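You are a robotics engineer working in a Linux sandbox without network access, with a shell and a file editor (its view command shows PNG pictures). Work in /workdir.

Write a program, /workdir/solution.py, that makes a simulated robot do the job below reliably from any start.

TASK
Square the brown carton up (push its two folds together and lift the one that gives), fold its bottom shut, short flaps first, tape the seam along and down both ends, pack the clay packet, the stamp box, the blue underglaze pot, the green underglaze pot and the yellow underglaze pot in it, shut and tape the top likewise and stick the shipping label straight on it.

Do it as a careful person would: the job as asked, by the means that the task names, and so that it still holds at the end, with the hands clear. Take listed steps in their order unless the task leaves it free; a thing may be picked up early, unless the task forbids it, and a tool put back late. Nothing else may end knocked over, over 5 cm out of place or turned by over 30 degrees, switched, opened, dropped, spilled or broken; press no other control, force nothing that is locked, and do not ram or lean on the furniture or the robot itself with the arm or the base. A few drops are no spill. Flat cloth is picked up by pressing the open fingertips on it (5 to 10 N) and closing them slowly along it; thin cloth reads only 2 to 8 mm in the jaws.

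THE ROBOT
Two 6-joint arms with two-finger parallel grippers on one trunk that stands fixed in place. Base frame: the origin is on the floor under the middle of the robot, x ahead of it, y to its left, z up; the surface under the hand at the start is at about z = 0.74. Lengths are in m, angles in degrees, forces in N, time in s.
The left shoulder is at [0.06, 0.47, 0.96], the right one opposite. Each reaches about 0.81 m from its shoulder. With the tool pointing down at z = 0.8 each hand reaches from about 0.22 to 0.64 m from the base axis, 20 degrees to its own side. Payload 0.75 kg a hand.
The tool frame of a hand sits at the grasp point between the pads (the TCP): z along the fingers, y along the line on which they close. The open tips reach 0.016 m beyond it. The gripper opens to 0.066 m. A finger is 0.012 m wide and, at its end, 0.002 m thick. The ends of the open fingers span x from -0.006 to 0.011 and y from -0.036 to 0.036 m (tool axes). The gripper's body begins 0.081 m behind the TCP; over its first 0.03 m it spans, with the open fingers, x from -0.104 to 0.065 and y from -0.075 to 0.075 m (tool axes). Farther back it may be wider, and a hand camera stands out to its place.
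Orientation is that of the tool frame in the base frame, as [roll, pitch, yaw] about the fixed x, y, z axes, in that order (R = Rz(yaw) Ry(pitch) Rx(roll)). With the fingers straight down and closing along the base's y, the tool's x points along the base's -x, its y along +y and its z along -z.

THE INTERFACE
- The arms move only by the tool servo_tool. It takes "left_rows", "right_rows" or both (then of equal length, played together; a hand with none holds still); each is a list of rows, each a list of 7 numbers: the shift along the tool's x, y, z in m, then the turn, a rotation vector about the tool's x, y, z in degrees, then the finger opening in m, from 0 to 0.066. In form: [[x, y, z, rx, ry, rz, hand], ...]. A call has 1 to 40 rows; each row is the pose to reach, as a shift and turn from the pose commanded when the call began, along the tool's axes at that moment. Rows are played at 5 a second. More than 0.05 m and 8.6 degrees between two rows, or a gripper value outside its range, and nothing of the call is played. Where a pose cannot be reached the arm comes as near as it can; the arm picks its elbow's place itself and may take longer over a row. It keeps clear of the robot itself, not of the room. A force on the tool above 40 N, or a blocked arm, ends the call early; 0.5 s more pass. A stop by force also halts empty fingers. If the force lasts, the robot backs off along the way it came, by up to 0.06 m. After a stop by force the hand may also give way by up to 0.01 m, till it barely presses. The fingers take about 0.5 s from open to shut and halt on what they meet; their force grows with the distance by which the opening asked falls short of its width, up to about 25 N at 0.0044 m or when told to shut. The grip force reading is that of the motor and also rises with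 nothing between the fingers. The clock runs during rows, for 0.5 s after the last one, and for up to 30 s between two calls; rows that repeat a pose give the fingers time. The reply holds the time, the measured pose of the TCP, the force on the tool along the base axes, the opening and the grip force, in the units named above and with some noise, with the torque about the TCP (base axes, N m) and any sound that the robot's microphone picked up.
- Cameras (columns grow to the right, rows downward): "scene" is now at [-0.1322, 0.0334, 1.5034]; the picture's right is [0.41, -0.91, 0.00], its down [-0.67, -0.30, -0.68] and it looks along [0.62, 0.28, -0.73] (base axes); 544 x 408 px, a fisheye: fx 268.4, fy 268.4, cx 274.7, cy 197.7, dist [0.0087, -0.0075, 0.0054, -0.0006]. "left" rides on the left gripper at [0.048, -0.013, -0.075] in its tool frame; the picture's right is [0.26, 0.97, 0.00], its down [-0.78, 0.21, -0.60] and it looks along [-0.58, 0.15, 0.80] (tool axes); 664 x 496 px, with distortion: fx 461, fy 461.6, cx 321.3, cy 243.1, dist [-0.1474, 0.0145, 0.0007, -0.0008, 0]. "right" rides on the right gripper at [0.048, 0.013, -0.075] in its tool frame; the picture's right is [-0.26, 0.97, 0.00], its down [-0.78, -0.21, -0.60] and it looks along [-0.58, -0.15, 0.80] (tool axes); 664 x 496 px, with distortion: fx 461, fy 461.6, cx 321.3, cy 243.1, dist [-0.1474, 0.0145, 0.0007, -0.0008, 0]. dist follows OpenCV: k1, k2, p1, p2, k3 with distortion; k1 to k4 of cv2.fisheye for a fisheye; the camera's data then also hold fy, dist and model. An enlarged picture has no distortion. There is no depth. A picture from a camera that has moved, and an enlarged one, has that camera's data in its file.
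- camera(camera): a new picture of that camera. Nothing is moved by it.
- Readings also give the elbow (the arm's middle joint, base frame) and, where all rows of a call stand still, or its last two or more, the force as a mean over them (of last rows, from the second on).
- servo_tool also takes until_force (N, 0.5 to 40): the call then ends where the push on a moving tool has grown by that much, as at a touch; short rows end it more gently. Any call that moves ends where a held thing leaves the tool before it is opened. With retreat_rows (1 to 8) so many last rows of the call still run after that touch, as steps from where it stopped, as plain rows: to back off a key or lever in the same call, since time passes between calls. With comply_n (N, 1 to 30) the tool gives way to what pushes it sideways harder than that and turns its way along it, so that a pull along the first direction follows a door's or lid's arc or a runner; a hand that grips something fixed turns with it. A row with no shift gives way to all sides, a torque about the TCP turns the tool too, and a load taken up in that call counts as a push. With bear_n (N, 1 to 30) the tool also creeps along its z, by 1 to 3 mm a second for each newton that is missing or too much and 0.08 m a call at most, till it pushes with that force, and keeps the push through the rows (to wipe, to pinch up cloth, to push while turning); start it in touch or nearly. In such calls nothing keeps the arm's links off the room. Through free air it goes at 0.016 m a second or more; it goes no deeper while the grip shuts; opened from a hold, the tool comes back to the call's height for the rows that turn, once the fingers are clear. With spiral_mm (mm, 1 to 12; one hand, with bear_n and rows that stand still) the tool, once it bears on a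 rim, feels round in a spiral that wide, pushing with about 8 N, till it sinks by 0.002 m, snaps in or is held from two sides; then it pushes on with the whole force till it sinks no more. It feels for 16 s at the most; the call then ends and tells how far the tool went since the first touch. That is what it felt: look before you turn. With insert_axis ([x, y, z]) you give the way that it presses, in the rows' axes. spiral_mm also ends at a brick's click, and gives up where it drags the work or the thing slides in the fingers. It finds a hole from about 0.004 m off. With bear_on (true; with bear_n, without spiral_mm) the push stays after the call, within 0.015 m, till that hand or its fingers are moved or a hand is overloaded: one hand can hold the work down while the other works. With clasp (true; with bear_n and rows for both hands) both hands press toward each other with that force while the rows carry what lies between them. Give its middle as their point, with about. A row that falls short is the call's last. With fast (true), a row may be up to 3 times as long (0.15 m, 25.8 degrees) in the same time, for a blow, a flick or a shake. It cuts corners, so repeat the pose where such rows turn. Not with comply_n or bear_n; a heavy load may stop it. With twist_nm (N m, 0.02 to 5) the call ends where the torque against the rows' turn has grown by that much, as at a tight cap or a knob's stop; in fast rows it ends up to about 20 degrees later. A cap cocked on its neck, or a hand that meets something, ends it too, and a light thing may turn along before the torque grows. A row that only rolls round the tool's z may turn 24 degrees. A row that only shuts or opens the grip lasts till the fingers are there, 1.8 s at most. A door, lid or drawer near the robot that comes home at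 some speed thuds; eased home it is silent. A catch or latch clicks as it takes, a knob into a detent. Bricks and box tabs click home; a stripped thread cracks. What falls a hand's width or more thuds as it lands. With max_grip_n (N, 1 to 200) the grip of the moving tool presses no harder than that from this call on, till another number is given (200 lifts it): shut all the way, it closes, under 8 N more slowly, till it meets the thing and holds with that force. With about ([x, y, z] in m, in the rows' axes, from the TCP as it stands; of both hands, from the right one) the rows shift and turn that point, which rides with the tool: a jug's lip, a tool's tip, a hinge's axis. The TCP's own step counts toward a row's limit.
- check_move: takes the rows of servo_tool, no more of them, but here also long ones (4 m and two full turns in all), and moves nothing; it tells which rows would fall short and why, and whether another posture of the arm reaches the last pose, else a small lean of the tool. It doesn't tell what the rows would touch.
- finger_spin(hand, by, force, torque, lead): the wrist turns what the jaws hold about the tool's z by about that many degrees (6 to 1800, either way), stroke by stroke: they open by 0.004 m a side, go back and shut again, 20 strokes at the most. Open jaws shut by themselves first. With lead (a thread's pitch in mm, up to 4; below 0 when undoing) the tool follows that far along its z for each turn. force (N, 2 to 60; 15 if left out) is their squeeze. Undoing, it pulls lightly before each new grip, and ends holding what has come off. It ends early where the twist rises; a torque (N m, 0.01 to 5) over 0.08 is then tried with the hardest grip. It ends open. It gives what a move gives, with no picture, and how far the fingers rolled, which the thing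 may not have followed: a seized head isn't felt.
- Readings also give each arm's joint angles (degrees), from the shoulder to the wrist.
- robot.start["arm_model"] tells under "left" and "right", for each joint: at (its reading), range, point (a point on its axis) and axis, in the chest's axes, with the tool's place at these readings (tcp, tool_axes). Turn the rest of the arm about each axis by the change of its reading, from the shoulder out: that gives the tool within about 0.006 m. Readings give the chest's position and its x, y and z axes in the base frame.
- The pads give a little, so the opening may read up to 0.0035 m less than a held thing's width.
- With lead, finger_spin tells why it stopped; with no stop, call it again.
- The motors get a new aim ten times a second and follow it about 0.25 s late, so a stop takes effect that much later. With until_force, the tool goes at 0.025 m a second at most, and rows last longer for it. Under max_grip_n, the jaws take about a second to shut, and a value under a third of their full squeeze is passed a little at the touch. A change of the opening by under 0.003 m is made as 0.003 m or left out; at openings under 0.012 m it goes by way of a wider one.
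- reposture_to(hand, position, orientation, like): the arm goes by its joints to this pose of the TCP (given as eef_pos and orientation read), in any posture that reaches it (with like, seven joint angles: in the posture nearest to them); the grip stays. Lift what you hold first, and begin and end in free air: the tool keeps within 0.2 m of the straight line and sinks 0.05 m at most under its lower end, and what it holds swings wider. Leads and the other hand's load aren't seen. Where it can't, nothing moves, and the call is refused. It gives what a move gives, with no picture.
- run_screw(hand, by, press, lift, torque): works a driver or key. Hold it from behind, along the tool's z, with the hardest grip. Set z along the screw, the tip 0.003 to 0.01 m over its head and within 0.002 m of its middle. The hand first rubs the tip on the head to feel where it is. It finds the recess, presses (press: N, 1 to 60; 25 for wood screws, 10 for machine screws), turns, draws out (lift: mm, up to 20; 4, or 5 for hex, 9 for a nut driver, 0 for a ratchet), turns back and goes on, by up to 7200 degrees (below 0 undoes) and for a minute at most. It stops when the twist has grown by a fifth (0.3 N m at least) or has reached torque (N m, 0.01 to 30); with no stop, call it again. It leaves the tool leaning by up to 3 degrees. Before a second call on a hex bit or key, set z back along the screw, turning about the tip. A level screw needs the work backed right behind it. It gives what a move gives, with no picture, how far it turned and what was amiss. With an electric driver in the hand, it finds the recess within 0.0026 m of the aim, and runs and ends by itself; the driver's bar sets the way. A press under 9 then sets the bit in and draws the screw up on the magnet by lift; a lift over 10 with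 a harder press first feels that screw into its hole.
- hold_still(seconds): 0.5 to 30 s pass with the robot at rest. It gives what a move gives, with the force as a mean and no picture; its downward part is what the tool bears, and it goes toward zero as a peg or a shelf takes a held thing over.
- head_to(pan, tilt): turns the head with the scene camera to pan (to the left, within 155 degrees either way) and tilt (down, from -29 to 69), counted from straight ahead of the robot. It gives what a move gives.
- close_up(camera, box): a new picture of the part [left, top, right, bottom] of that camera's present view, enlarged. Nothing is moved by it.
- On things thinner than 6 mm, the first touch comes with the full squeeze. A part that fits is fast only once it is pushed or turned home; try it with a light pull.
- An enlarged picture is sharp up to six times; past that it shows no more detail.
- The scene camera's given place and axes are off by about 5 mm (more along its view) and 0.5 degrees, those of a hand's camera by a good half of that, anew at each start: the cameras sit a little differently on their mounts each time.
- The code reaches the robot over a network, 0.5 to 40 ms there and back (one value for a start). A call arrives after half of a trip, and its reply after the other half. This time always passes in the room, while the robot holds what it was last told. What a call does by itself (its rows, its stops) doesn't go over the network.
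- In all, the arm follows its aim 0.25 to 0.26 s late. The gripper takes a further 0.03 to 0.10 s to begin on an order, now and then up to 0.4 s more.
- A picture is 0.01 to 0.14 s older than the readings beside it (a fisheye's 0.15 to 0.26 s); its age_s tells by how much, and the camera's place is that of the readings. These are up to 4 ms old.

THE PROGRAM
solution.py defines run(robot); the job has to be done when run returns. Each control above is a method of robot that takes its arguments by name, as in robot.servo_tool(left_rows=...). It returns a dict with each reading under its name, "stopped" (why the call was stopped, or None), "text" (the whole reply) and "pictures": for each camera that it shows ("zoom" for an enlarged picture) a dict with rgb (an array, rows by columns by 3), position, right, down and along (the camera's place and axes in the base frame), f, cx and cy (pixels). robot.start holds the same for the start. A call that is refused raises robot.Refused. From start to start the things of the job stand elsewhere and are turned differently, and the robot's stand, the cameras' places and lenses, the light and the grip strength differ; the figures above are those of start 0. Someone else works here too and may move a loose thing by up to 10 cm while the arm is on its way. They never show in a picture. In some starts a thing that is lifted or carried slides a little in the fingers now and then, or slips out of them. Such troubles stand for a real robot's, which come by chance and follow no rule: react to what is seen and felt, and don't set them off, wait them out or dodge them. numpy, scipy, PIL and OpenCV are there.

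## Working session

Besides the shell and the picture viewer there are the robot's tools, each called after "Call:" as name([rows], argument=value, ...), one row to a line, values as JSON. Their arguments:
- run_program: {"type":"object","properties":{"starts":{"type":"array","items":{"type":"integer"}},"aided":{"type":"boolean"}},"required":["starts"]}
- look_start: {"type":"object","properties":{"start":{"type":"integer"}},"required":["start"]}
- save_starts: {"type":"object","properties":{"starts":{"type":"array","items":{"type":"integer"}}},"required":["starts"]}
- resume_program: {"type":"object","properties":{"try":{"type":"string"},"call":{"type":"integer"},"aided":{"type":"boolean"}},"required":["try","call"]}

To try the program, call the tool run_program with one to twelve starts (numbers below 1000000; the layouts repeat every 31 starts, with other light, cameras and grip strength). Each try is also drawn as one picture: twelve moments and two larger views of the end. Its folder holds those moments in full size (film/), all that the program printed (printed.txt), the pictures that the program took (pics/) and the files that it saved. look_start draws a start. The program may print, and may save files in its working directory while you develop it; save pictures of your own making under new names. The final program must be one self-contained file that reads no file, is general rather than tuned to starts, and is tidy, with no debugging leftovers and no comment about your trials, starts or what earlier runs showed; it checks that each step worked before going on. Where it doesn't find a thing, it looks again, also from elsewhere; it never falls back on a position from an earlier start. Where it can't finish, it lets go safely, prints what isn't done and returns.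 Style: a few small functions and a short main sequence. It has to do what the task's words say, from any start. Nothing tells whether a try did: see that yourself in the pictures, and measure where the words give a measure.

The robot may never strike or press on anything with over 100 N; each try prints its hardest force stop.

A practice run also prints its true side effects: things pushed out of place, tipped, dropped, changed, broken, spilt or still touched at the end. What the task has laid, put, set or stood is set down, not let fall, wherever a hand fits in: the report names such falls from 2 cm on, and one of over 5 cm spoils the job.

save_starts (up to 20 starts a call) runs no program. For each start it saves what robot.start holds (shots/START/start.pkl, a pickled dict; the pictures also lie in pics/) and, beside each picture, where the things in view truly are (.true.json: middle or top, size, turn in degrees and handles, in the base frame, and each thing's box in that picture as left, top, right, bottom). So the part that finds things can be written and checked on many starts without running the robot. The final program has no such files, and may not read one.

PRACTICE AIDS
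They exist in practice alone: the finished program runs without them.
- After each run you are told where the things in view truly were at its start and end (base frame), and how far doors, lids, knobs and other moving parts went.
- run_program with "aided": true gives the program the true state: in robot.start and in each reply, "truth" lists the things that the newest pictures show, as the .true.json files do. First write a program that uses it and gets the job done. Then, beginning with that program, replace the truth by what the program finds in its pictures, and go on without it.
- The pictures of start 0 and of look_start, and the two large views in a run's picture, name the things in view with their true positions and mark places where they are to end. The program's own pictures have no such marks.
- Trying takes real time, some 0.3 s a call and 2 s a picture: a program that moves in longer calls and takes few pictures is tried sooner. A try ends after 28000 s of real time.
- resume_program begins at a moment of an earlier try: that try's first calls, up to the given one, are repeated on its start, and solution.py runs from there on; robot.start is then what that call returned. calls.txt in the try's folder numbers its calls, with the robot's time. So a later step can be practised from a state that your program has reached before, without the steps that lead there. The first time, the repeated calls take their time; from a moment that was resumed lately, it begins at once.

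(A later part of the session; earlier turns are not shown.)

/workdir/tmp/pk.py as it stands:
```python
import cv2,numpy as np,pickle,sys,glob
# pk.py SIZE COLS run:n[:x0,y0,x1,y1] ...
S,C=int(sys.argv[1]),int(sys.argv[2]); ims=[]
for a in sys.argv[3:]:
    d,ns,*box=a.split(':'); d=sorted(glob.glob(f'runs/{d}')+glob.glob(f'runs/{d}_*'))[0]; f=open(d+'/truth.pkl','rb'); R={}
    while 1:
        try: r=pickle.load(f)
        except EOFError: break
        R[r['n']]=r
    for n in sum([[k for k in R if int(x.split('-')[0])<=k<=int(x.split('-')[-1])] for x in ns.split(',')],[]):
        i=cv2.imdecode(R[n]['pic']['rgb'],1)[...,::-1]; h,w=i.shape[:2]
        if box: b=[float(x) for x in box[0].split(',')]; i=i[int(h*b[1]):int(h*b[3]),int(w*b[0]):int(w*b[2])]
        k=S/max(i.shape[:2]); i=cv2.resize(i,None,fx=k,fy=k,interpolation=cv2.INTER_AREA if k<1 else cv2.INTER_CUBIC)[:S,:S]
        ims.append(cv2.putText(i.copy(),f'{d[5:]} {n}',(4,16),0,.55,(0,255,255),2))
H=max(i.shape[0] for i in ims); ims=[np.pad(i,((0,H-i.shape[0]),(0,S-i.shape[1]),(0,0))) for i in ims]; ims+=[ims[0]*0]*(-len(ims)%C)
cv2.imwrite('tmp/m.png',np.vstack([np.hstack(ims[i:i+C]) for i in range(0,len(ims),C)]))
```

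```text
truly, at the start (base frame, m): brown carton middle [0.428, -0.102, 0.742], turned -63.0 degrees; clay packet middle [0.41, 0.199, 0.759], turned -79.0 degrees; brown carton inside top [0.384, -0.125, 0.818], turned -63.0 degrees; stamp box middle [0.604, 0.063, 0.756], turned -74.0 degrees; blue underglaze pot middle [0.321, 0.207, 0.763], turned -107.0 degrees; green underglaze pot middle [0.281, 0.053, 0.763], turned -88.0 degrees; yellow underglaze pot middle [0.401, 0.116, 0.763], turned 140.0 degrees; shipping label middle [0.539, 0.187, 0.815], turned -85.0 degrees; brown carton front bottom flap middle [0.345, -0.145, 0.742], turned to 0.0 degrees (shut 90.0, open 0.0); brown carton left bottom flap middle [0.332, -0.112, 0.748], turned to 0.0 degrees (shut 90.0, open 0.0); brown carton back bottom flap middle [0.414, -0.278, 0.751], turned to 0.0 degrees (shut 90.0, open 0.0); brown carton left wall middle [0.412, -0.071, 0.748], turned to 2.0 degrees (shut 90.0, open 0.0); brown carton back wall middle [0.497, -0.235, 0.751], turned to 178.0 degrees (shut 90.0, open 0.0); brown carton left top flap middle [0.492, -0.029, 0.748], turned to 0.0 degrees (shut 90.0, open 0.0); brown carton front top flap middle [0.512, -0.059, 0.742], turned to 0.0 degrees (shut 90.0, open 0.0); brown carton back top flap middle [0.581, -0.192, 0.751], turned to 0.0 degrees (shut 90.0, open 0.0)
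truly, at the end (base frame, m): brown carton middle [0.433, -0.044, 0.797], turned -42.0 degrees; yellow underglaze pot middle [0.371, -0.087, 0.768], turned -155.0 degrees; shipping label middle [0.404, -0.083, 0.855], turned -132.0 degrees; middle mould piece middle [0.435, 0.563, 0.779], turned -98.0 degrees; middle mould piece middle [0.5, 0.478, 0.779], turned -85.0 degrees; red wedge middle [0.425, 0.686, 0.797], turned -90.0 degrees; red tape gun middle [0.501, -0.548, 0.769], turned 0.0 degrees; pressure block middle [0.545, 0.565, 0.775], turned -86.0 degrees; brown carton back top flap middle [0.36, -0.134, 0.853], turned to 90.3 degrees (shut 90.0, open 0.0); brown carton right top flap middle [0.438, -0.153, 0.848], turned to 91.0 degrees (shut 90.0, open 0.0); brown carton back wall middle [0.334, -0.162, 0.797], turned to 92.1 degrees (shut 90.0, open 0.0); slip funnel middle [0.425, 0.737, 0.769], turned -90.0 degrees; brown carton right wall middle [0.467, -0.178, 0.797], turned to 87.9 degrees (shut 90.0, open 0.0)
truly, parts that move: brown carton front bottom flap turns from 90 (shut) to 0 (open) degrees: 0 at the start, -32.3 to 90.9 on the way, 90 at the end; brown carton left bottom flap turns from 90 (shut) to 0 (open) degrees: 0 at the start, -1.9 to 154.5 on the way, 89.7 at the end; brown carton back bottom flap turns from 90 (shut) to 0 (open) degrees: 0 at the start, -32.1 to 90.6 on the way, 90 at the end; brown carton left wall turns from 90 (shut) to 0 (open) degrees: 2 at the start, 2 to 135 on the way, 87.9 at the end; brown carton back wall turns from 90 (shut) to 0 (open) degrees: 178 at the start, 45 to 178 on the way, 92.1 at the end; brown carton left top flap turns from 90 (shut) to 0 (open) degrees: 0 at the start, -84.7 to 155.9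 on the way, 93.9 at the end; brown carton front top flap turns from 90 (shut) to 0 (open) degrees: 0 at the start, -118.3 to 90.5 on the way, 90.4 at the end; brown carton back top flap turns from 90 (shut) to 0 (open) degrees: 0 at the start, -30.4 to 90.6 on the way, 90.3 at the end

start 136: the program ran to its end; ended at 1189 s after 584 calls; force stops 0; side effects: none; picture: runs/142_start136/film.png
truly, at the start (base frame, m): brown carton middle [0.484, -0.243, 0.742], turned -64.0 degrees; clay packet middle [0.481, 0.167, 0.759], turned 13.0 degrees; brown carton inside top [0.439, -0.264, 0.818], turned -64.0 degrees; stamp box middle [0.433, 0.038, 0.756], turned 73.0 degrees; blue underglaze pot middle [0.4, 0.151, 0.763], turned 177.0 degrees; green underglaze pot middle [0.613, 0.151, 0.763], turned 28.0 degrees; yellow underglaze pot middle [0.489, -0.061, 0.763], turned -2.0 degrees; shipping label middle [0.582, 0.003, 0.815], turned -91.0 degrees; brown carton left bottom flap middle [0.388, -0.25, 0.748], turned to 0.0 degrees (shut 90.0, open 0.0); brown carton front bottom flap middle [0.4, -0.284, 0.742], turned to 0.0 degrees (shut 90.0, open 0.0); brown carton left wall middle [0.469, -0.211, 0.748], turned to 2.0 degrees (shut 90.0, open 0.0); label feeder middle [0.608, 0.002, 0.777], turned -91.0 degrees; brown carton left top flap middle [0.55, -0.172, 0.748], turned to 0.0 degrees (shut 90.0, open 0.0); brown carton front top flap middle [0.569, -0.202, 0.742], turned to 0.0 degrees (shut 90.0, open 0.0); brown carton back bottom flap middle [0.465, -0.419, 0.751], turned to 0.0 degrees (shut 90.0, open 0.0); brown carton back wall middle [0.549, -0.378, 0.751], turned to 178.0 degrees (shut 90.0, open 0.0)
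truly, at the end (base frame, m): brown carton middle [0.478, -0.036, 0.797], turned -40.0 degrees; yellow underglaze pot middle [0.417, -0.085, 0.768], turned 46.0 degrees; shipping label middle [0.454, -0.074, 0.855], turned -129.0 degrees; middle mould piece middle [0.535, 0.514, 0.779], turned -98.0 degrees; red wedge middle [0.525, 0.636, 0.797], turned -90.0 degrees; brown carton back top flap middle [0.408, -0.128, 0.853], turned to 90.2 degrees (shut 90.0, open 0.0); middle mould piece middle [0.6, 0.429, 0.779], turned -85.0 degrees; brown carton back wall middle [0.384, -0.157, 0.797], turned to 92.5 degrees (shut 90.0, open 0.0); brown carton right top flap middle [0.486, -0.145, 0.849], turned to 90.2 degrees (shut 90.0, open 0.0); slip funnel middle [0.525, 0.687, 0.769], turned -90.0 degrees
truly, parts that move: brown carton left bottom flap turns from 90 (shut) to 0 (open) degrees: 0 at the start, -6.7 to 148.6 on the way, 89.7 at the end; brown carton front bottom flap turns from 90 (shut) to 0 (open) degrees: 0 at the start, -32.2 to 90.5 on the way, 90 at the end; brown carton left wall turns from 90 (shut) to 0 (open) degrees: 2 at the start, 2 to 135 on the way, 87.5 at the end; brown carton left top flap turns from 90 (shut) to 0 (open) degrees: 0 at the start, -84.9 to 151.7 on the way, 91.3 at the end; brown carton front top flap turns from 90 (shut) to 0 (open) degrees: 0 at the start, -117.9 to 90.4 on the way, 90.3 at the end; brown carton back bottom flap turns from 90 (shut) to 0 (open) degrees: 0 at the start, -30.5 to 90.5 on the way, 90 at the end; brown carton back wall turns from 90 (shut) to 0 (open) degrees: 178 at the start, 45 to 178 on the way, 92.5 at the end; brown carton back top flap turns from 90 (shut) to 0 (open) degrees: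 0 at the start, -31.8 to 90.5 on the way, 90.2 at the end

start 137: the program ran to its end; ended at 1150 s after 572 calls; force stops 0; side effects: none; picture: runs/142_start137/film.png
truly, at the start (base frame, m): brown carton middle [0.446, -0.072, 0.742], turned -81.0 degrees; clay packet middle [0.475, 0.202, 0.759], turned 130.0 degrees; brown carton inside top [0.397, -0.08, 0.818], turned -81.0 degrees; stamp box middle [0.544, 0.1, 0.756], turned 63.0 degrees; blue underglaze pot middle [0.587, 0.247, 0.763], turned -171.0 degrees; green underglaze pot middle [0.365, 0.217, 0.763], turned -87.0 degrees; yellow underglaze pot middle [0.359, 0.121, 0.763], turned 65.0 degrees; shipping label middle [0.68, 0.185, 0.815], turned -105.0 degrees; brown carton left bottom flap middle [0.352, -0.052, 0.748], turned to 0.0 degrees (shut 90.0, open 0.0); brown carton front bottom flap middle [0.354, -0.088, 0.742], turned to 0.0 degrees (shut 90.0, open 0.0); brown carton left wall middle [0.44, -0.038, 0.748], turned to 2.0 degrees (shut 90.0, open 0.0); brown carton back bottom flap middle [0.378, -0.235, 0.751], turned to 0.0 degrees (shut 90.0, open 0.0); brown carton back wall middle [0.471, -0.22, 0.751], turned to 178.0 degrees (shut 90.0, open 0.0); brown carton left top flap middle [0.529, -0.023, 0.748], turned to 0.0 degrees (shut 90.0, open 0.0); brown carton front top flap middle [0.539, -0.057, 0.742], turned to 0.0 degrees (shut 90.0, open 0.0); label feeder middle [0.705, 0.179, 0.777], turned -105.0 degrees
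truly, at the end (base frame, m): brown carton middle [0.434, -0.039, 0.797], turned -41.0 degrees; yellow underglaze pot middle [0.37, -0.091, 0.768], turned 115.0 degrees; shipping label middle [0.4, -0.078, 0.855], turned -132.0 degrees; middle mould piece middle [0.485, 0.664, 0.779], turned -98.0 degrees; middle mould piece middle [0.55, 0.579, 0.779], turned -85.0 degrees; brown carton back top flap middle [0.364, -0.131, 0.853], turned to 90.1 degrees (shut 90.0, open 0.0); brown carton right top flap middle [0.442, -0.148, 0.849], turned to 90.8 degrees (shut 90.0, open 0.0); brown carton back wall middle [0.339, -0.16, 0.797], turned to 92.5 degrees (shut 90.0, open 0.0); red tape gun middle [0.564, -0.477, 0.769], turned 24.0 degrees; brown carton right wall middle [0.472, -0.172, 0.797], turned to 87.5 degrees (shut 90.0, open 0.0)
truly, parts that move: brown carton left bottom flap turns from 90 (shut) to 0 (open) degrees: 0 at the start, -1.5 to 155 on the way, 89.7 at the end; brown carton front bottom flap turns from 90 (shut) to 0 (open) degrees: 0 at the start, -29.5 to 90.5 on the way, 90 at the end; brown carton left wall turns from 90 (shut) to 0 (open) degrees: 2 at the start, 2 to 135 on the way, 87.5 at the end; brown carton back bottom flap turns from 90 (shut) to 0 (open) degrees: 0 at the start, -30.3 to 90.5 on the way, 90 at the end; brown carton back wall turns from 90 (shut) to 0 (open) degrees: 178 at the start, 45 to 178 on the way, 92.5 at the end; brown carton left top flap turns from 90 (shut) to 0 (open) degrees: 0 at the start, -85.6 to 156.3 on the way, 94.2 at the end; brown carton front top flap turns from 90 (shut) to 0 (open) degrees: 0 at the start, -122.3 to 90.4 on the way, 90.4 at the end; brown carton back top flap turns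 from 90 (shut) to 0 (open) degrees: 0 at the start, -29.4 to 90.4 on the way, 90.1 at the end

start 138: the program ran to its end; ended at 1123 s after 552 calls; force stops 0; side effects: none; picture: runs/142_start138/film.png
truly, at the start (base frame, m): brown carton middle [0.422, -0.146, 0.742], turned -71.0 degrees; clay packet middle [0.308, 0.308, 0.759], turned -48.0 degrees; brown carton inside top [0.375, -0.162, 0.818], turned -71.0 degrees; stamp box middle [0.478, 0.132, 0.756], turned 122.0 degrees; blue underglaze pot middle [0.403, 0.022, 0.763], turned 43.0 degrees; green underglaze pot middle [0.322, 0.138, 0.763], turned 136.0 degrees; yellow underglaze pot middle [0.463, 0.237, 0.763], turned 141.0 degrees; shipping label middle [0.603, 0.167, 0.815], turned -124.0 degrees; brown carton left bottom flap middle [0.326, -0.141, 0.748], turned to 0.0 degrees (shut 90.0, open 0.0); brown carton front bottom flap middle [0.333, -0.176, 0.742], turned to 0.0 degrees (shut 90.0, open 0.0); brown carton left wall middle [0.411, -0.113, 0.748], turned to 2.0 degrees (shut 90.0, open 0.0); brown carton back bottom flap middle [0.382, -0.318, 0.751], turned to 0.0 degrees (shut 90.0, open 0.0); brown carton left top flap middle [0.496, -0.084, 0.748], turned to 0.0 degrees (shut 90.0, open 0.0); brown carton back wall middle [0.47, -0.288, 0.751], turned to 178.0 degrees (shut 90.0, open 0.0); brown carton front top flap middle [0.511, -0.116, 0.742], turned to 0.0 degrees (shut 90.0, open 0.0); label feeder middle [0.624, 0.153, 0.777], turned -124.0 degrees
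truly, at the end (base frame, m): brown carton middle [0.439, -0.039, 0.797], turned -42.0 degrees; yellow underglaze pot middle [0.379, -0.086, 0.766], turned -169.0 degrees; shipping label middle [0.409, -0.076, 0.855], turned -132.0 degrees; middle mould piece middle [0.435, 0.614, 0.779], turned -98.0 degrees; red tape gun middle [0.459, -0.494, 0.769], turned 6.0 degrees; middle mould piece middle [0.5, 0.529, 0.779], turned -85.0 degrees; red wedge middle [0.425, 0.736, 0.797], turned -90.0 degrees; brown carton back top flap middle [0.365, -0.128, 0.853], turned to 90.2 degrees (shut 90.0, open 0.0); pressure block middle [0.545, 0.615, 0.775], turned -86.0 degrees; brown carton right top flap middle [0.444, -0.147, 0.848], turned to 91.3 degrees (shut 90.0, open 0.0); brown carton back wall middle [0.34, -0.156, 0.797], turned to 91.8 degrees (shut 90.0, open 0.0); brown carton right wall middle [0.473, -0.172, 0.797], turned to 88.2 degrees (shut 90.0, open 0.0)
truly, parts that move: brown carton left bottom flap turns from 90 (shut) to 0 (open) degrees: 0 at the start, -2.5 to 155.6 on the way, 89.7 at the end; brown carton front bottom flap turns from 90 (shut) to 0 (open) degrees: 0 at the start, -32.5 to 90.7 on the way, 90 at the end; brown carton left wall turns from 90 (shut) to 0 (open) degrees: 2 at the start, 2 to 135 on the way, 88.2 at the end; brown carton back bottom flap turns from 90 (shut) to 0 (open) degrees: 0 at the start, -31.9 to 90.6 on the way, 90 at the end; brown carton left top flap turns from 90 (shut) to 0 (open) degrees: 0 at the start, -85.4 to 155.7 on the way, 93.8 at the end; brown carton back wall turns from 90 (shut) to 0 (open) degrees: 178 at the start, 45 to 178 on the way, 91.8 at the end; brown carton front top flap turns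 from 90 (shut) to 0 (open) degrees: 0 at the start, -123.9 to 90.5 on the way, 90.4 at the end; brown carton back top flap turns from 90 (shut) to 0 (open) degrees: 0 at the start, -30.5 to 90.6 on the way, 90.2 at the end

start 139: the program ran to its end; ended at 1125 s after 560 calls; force stops 0; side effects: none; picture: runs/142_start139/film.png
truly, at the start (base frame, m): brown carton middle [0.458, -0.116, 0.742], turned -106.0 degrees; clay packet middle [0.409, 0.068, 0.759], turned 1.0 degrees; brown carton inside top [0.41, -0.102, 0.818], turned -106.0 degrees; stamp box middle [0.435, 0.264, 0.756], turned -150.0 degrees; blue underglaze pot middle [0.307, 0.042, 0.763], turned 135.0 degrees; green underglaze pot middle [0.452, 0.167, 0.763], turned 3.0 degrees; yellow underglaze pot middle [0.499, 0.1, 0.763], turned 84.0 degrees; shipping label middle [0.62, 0.133, 0.815], turned -123.0 degrees; brown carton front bottom flap middle [0.367, -0.09, 0.742], turned to 0.0 degrees (shut 90.0, open 0.0); brown carton left bottom flap middle [0.381, -0.058, 0.748], turned to 0.0 degrees (shut 90.0, open 0.0); brown carton back bottom flap middle [0.327, -0.235, 0.751], turned to 0.0 degrees (shut 90.0, open 0.0); brown carton left wall middle [0.467, -0.082, 0.748], turned to 2.0 degrees (shut 90.0, open 0.0); brown carton back wall middle [0.417, -0.26, 0.751], turned to 178.0 degrees (shut 90.0, open 0.0); brown carton left top flap middle [0.554, -0.106, 0.748], turned to 0.0 degrees (shut 90.0, open 0.0); brown carton front top flap middle [0.548, -0.141, 0.742], turned to 0.0 degrees (shut 90.0, open 0.0); brown carton back top flap middle [0.507, -0.286, 0.751], turned to 0.0 degrees (shut 90.0, open 0.0)
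truly, at the end (base frame, m): brown carton middle [0.435, -0.05, 0.797], turned -38.0 degrees; yellow underglaze pot middle [0.383, -0.098, 0.766], turned 138.0 degrees; shipping label middle [0.414, -0.092, 0.855], turned -128.0 degrees; middle mould piece middle [0.485, 0.564, 0.779], turned -98.0 degrees; red tape gun middle [0.506, -0.464, 0.769], turned 14.0 degrees; middle mould piece middle [0.55, 0.479, 0.779], turned -85.0 degrees; red wedge middle [0.475, 0.686, 0.797], turned -90.0 degrees; brown carton back top flap middle [0.369, -0.145, 0.853], turned to 90.2 degrees (shut 90.0, open 0.0); brown carton back wall middle [0.346, -0.175, 0.797], turned to 92.5 degrees (shut 90.0, open 0.0); brown carton right top flap middle [0.447, -0.159, 0.849], turned to 90.7 degrees (shut 90.0, open 0.0); pressure block middle [0.595, 0.565, 0.775], turned -86.0 degrees; brown carton right wall middle [0.478, -0.181, 0.797], turned to 87.5 degrees (shut 90.0, open 0.0); slip funnel middle [0.475, 0.737, 0.769], turned -90.0 degrees
truly, parts that move: brown carton front bottom flap turns from 90 (shut) to 0 (open) degrees: 0 at the start, -32.2 to 90.4 on the way, 90 at the end; brown carton left bottom flap turns from 90 (shut) to 0 (open) degrees: 0 at the start, -2.8 to 154.2 on the way, 89.7 at the end; brown carton back bottom flap turns from 90 (shut) to 0 (open) degrees: 0 at the start, -30.6 to 90.5 on the way, 90 at the end; brown carton left wall turns from 90 (shut) to 0 (open) degrees: 2 at the start, 2 to 135 on the way, 87.5 at the end; brown carton back wall turns from 90 (shut) to 0 (open) degrees: 178 at the start, 45 to 178 on the way, 92.5 at the end; brown carton left top flap turns from 90 (shut) to 0 (open) degrees: 0 at the start, -85.3 to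 155.5 on the way, 93.7 at the end; brown carton front top flap turns from 90 (shut) to 0 (open) degrees: 0 at the start, -125.9 to 90.4 on the way, 90.4 at the end; brown carton back top flap turns from 90 (shut) to 0 (open) degrees: 0 at the start, -31.2 to 90.6 on the way, 90.2 at the end

start 140: the program ran to its end; ended at 1153 s after 568 calls; force stops 0; side effects: none; picture: runs/142_start140/film.png
truly, at the start (base frame, m): brown carton middle [0.425, -0.203, 0.742], turned -90.0 degrees; clay packet middle [0.43, 0.107, 0.759], turned -86.0 degrees; brown carton inside top [0.375, -0.203, 0.818], turned -90.0 degrees; stamp box middle [0.405, 0.03, 0.756], turned -80.0 degrees; blue underglaze pot middle [0.304, 0.032, 0.763], turned -177.0 degrees; green underglaze pot middle [0.509, 0.168, 0.763], turned -177.0 degrees; yellow underglaze pot middle [0.377, 0.204, 0.763], turned -97.0 degrees; shipping label middle [0.585, 0.042, 0.815], turned -90.0 degrees; brown carton left bottom flap middle [0.335, -0.168, 0.748], turned to 0.0 degrees (shut 90.0, open 0.0); brown carton front bottom flap middle [0.331, -0.203, 0.742], turned to 0.0 degrees (shut 90.0, open 0.0); brown carton left wall middle [0.425, -0.168, 0.748], turned to 2.0 degrees (shut 90.0, open 0.0); brown carton back bottom flap middle [0.331, -0.353, 0.751], turned to 0.0 degrees (shut 90.0, open 0.0); brown carton back wall middle [0.425, -0.353, 0.751], turned to 178.0 degrees (shut 90.0, open 0.0); brown carton left top flap middle [0.515, -0.168, 0.748], turned to 0.0 degrees (shut 90.0, open 0.0); brown carton front top flap middle [0.519, -0.203, 0.742], turned to 0.0 degrees (shut 90.0, open 0.0); brown carton back top flap middle [0.519, -0.353, 0.751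], turned to 0.0 degrees (shut 90.0, open 0.0)
truly, at the end (base frame, m): brown carton middle [0.43, -0.035, 0.797], turned -42.0 degrees; yellow underglaze pot middle [0.368, -0.077, 0.768], turned -48.0 degrees; shipping label middle [0.399, -0.073, 0.855], turned -132.0 degrees; middle mould piece middle [0.435, 0.513, 0.779], turned -98.0 degrees; red wedge middle [0.425, 0.636, 0.797], turned -90.0 degrees; middle mould piece middle [0.5, 0.428, 0.779], turned -85.0 degrees; pressure block middle [0.545, 0.515, 0.775], turned -86.0 degrees; red tape gun middle [0.479, -0.59, 0.769], turned 10.0 degrees; slip funnel middle [0.425, 0.687, 0.769], turned -90.0 degrees; brown carton back top flap middle [0.357, -0.125, 0.853], turned to 90.3 degrees (shut 90.0, open 0.0); slip funnel middle [0.425, 0.733, 0.769], turned -90.0 degrees; brown carton right top flap middle [0.434, -0.145, 0.849], turned to 90.8 degrees (shut 90.0, open 0.0); brown carton back wall middle [0.331, -0.153, 0.797], turned to 92.4 degrees (shut 90.0, open 0.0); funnel stand middle [0.425, 0.732, 0.751], turned -90.0 degrees; brown carton right wall middle [0.463, -0.169, 0.797], turned to 87.6 degrees (shut 90.0, open 0.0)
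truly, parts that move: brown carton left bottom flap turns from 90 (shut) to 0 (open) degrees: 0 at the start, -1.7 to 155.3 on the way, 89.7 at the end; brown carton front bottom flap turns from 90 (shut) to 0 (open) degrees: 0 at the start, -32.2 to 90.5 on the way, 90 at the end; brown carton left wall turns from 90 (shut) to 0 (open) degrees: 2 at the start, 2 to 135 on the way, 87.6 at the end; brown carton back bottom flap turns from 90 (shut) to 0 (open) degrees: 0 at the start, -33.8 to 90.5 on the way, 90 at the end; brown carton back wall turns from 90 (shut) to 0 (open) degrees: 178 at the start, 45 to 178 on the way, 92.4 at the end; brown carton left top flap turns from 90 (shut) to 0 (open) degrees: 0 at the start, -84.9 to 156.3 on the way, 94.3 at the end; brown carton front top flap turns from 90 (shut) to 0 (open) degrees: 0 at the start, -124.8 to 90.4 on the way, 90.4 at the end; brown carton back top flap turns from 90 (shut) to 0 (open) degrees: 0 at the start, -32.3 to 90.4 on the way, 90.3 at the end
```

```bash
cd /workdir; python3 dev/s.py 142 | sed 's/#[a-z0-9]*:[0-9]* //g' | cut -c1-700; grep -h "   far" runs/142_*/log.txt | tr -d ' far' | tr '\n' ';'; cat runs/142_*/printed.txt
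```

```text
142_start129 c33/33 c34/35 f f t38 o96 t92 bbb b bb g [True] b w18,11,1,1 b g [True] b w18,13,3,3 b (0.004) bb g [True] b w18,17,18,17 b (0.01) bbbb bbbbb bb b bb g [True] b w16,17,16,16 bb stuck -2,22 0.0 0.84; 
142_start130 FAILURE the label is not to be seen [main, 2382, __init__, 924, see_label, 929, find, 385]; 
142_start131 c27/35 c34/35 f f t38 o99 t92 bbb b bb g !196 try_gun>gets_through r the force on the tool chan; g !204 try_gun>gets_through r the force on the tool chan; g [True] b w2,1,1,1 bbbb g [True] b w23,22,22,22 b (0.006) bbbb bbbbb bb b bb g [True] b w20,20,20,20 bb stuck -4,30 -0.4 0.84; 
142_start132 c34/35 c34/34 f f t34 o96 t92 bbb b bb g [True] b w18,18,17,17 b (-0.001) bbbb bbbbb bb b bb g [True] b w17,17,17,17 bb stuck 0,28 0.4 0.65; 
142_start133 FAILURE the label is not to be seen [main, 2382, __init__, 924, see_label, 929, find, 385]; 
142_start134 c34/34 c34/35 f f t38 o96 t92 bbb b bb g [True] b w21,21,20,20 b (0.002) bbbb bbbbb bb b bb g [True] b w19,20,20,19 bb stuck -2,39 -0.4 0.65; 
142_start135 c30/31 c34/35 f f t36 o95 t92 bbb b bb g again the tape has not taken hold; !no IK 212 right 6 629,-254,1087 d 0.605 persist>seal>tape>; [False] bb (0.001) bbb g [True] b w19,17,17,18 b (-0.001) bbbb bbbbb bb b bb g [True] b w18,17,17,17 bb stuck -1,29 0.0 0.73; 
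142_start136 c34/35 c35/35 f f f t36 o95 t92 bbb b bb g [True] b w15,14,13,13 b (0.002) bbbb bbbbb bb b bb g !482 try_gun>gets_through r the held thing left the to; [True] b w15,14,15,15 bb stuck -3,32 1.2 0.83; 
142_start137 c34/35 c34/35 f f t38 o97 t92 bbb b bb g [True] b w17,17,17,17 b (0.006) bbbb b !345 lift>gets_through l the held thing left the to; bbbb bb b bb g [True] b w18,17,17,13 bb stuck 4,25 -0.8 0.84; 
142_start138 c30/34 c31/34 f f t35 o98 t92 bbb b bb g [True] b w18,17,17,17 b (0.004) bbbb bbbbb bb b bb g [True] b w17,16,17,17 bb stuck 1,29 -0.4 0.82; 
142_start139 c26/33 c28/33 f f t34 o99 t92 bbb b bb g [True] b w17,17,16,16 b (0.006) bbbb bbbbb bb b bb g [True] b w16,16,16,16 bb stuck -6,31 0.4 0.81; 
142_start140 c33/34 c32/34 f f t33 o99 t91 bbb b bb g [True] b w19,18,17,17 b (-0.002) bbbb bbbbb bb b bb g [True] b w17,16,17,16 bb stuck 1,28 -0.0 0.84; 
27,29,1;28,29,0;35,35,-7;34,31,-6;18,31,19;27,32,10;33,33,5;22,35,25;8,30,26;-1,31,30;34,32,-5;34,34,-1;31,28,-5;33,32,-1;30,29,-6;30,29,-2;31,33,-3;33,35,32;3,31,30;0,35,34;
```

```bash
cd /workdir; python3 tmp/pk.py 400 4 142_start130:1-10 142_start133:1-10; cat runs/142_start130/log.txt | tail -20; wc -l dev/p*.py
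```

```text
FAILURE the label is not to be seen [('main', 2382), ('__init__', 924), ('see_label', 929), ('find', 385)]
   419 dev/p0_base.py
   576 dev/p1_sight.py
    60 dev/p1_true.py
   184 dev/p2_flat.py
   128 dev/p2_moves.py
   205 dev/p3_flaps.py
   282 dev/p4_tape.py
   244 dev/p5_items.py
   101 dev/p6_label.py
    42 dev/p7_main.py
  2241 total
```

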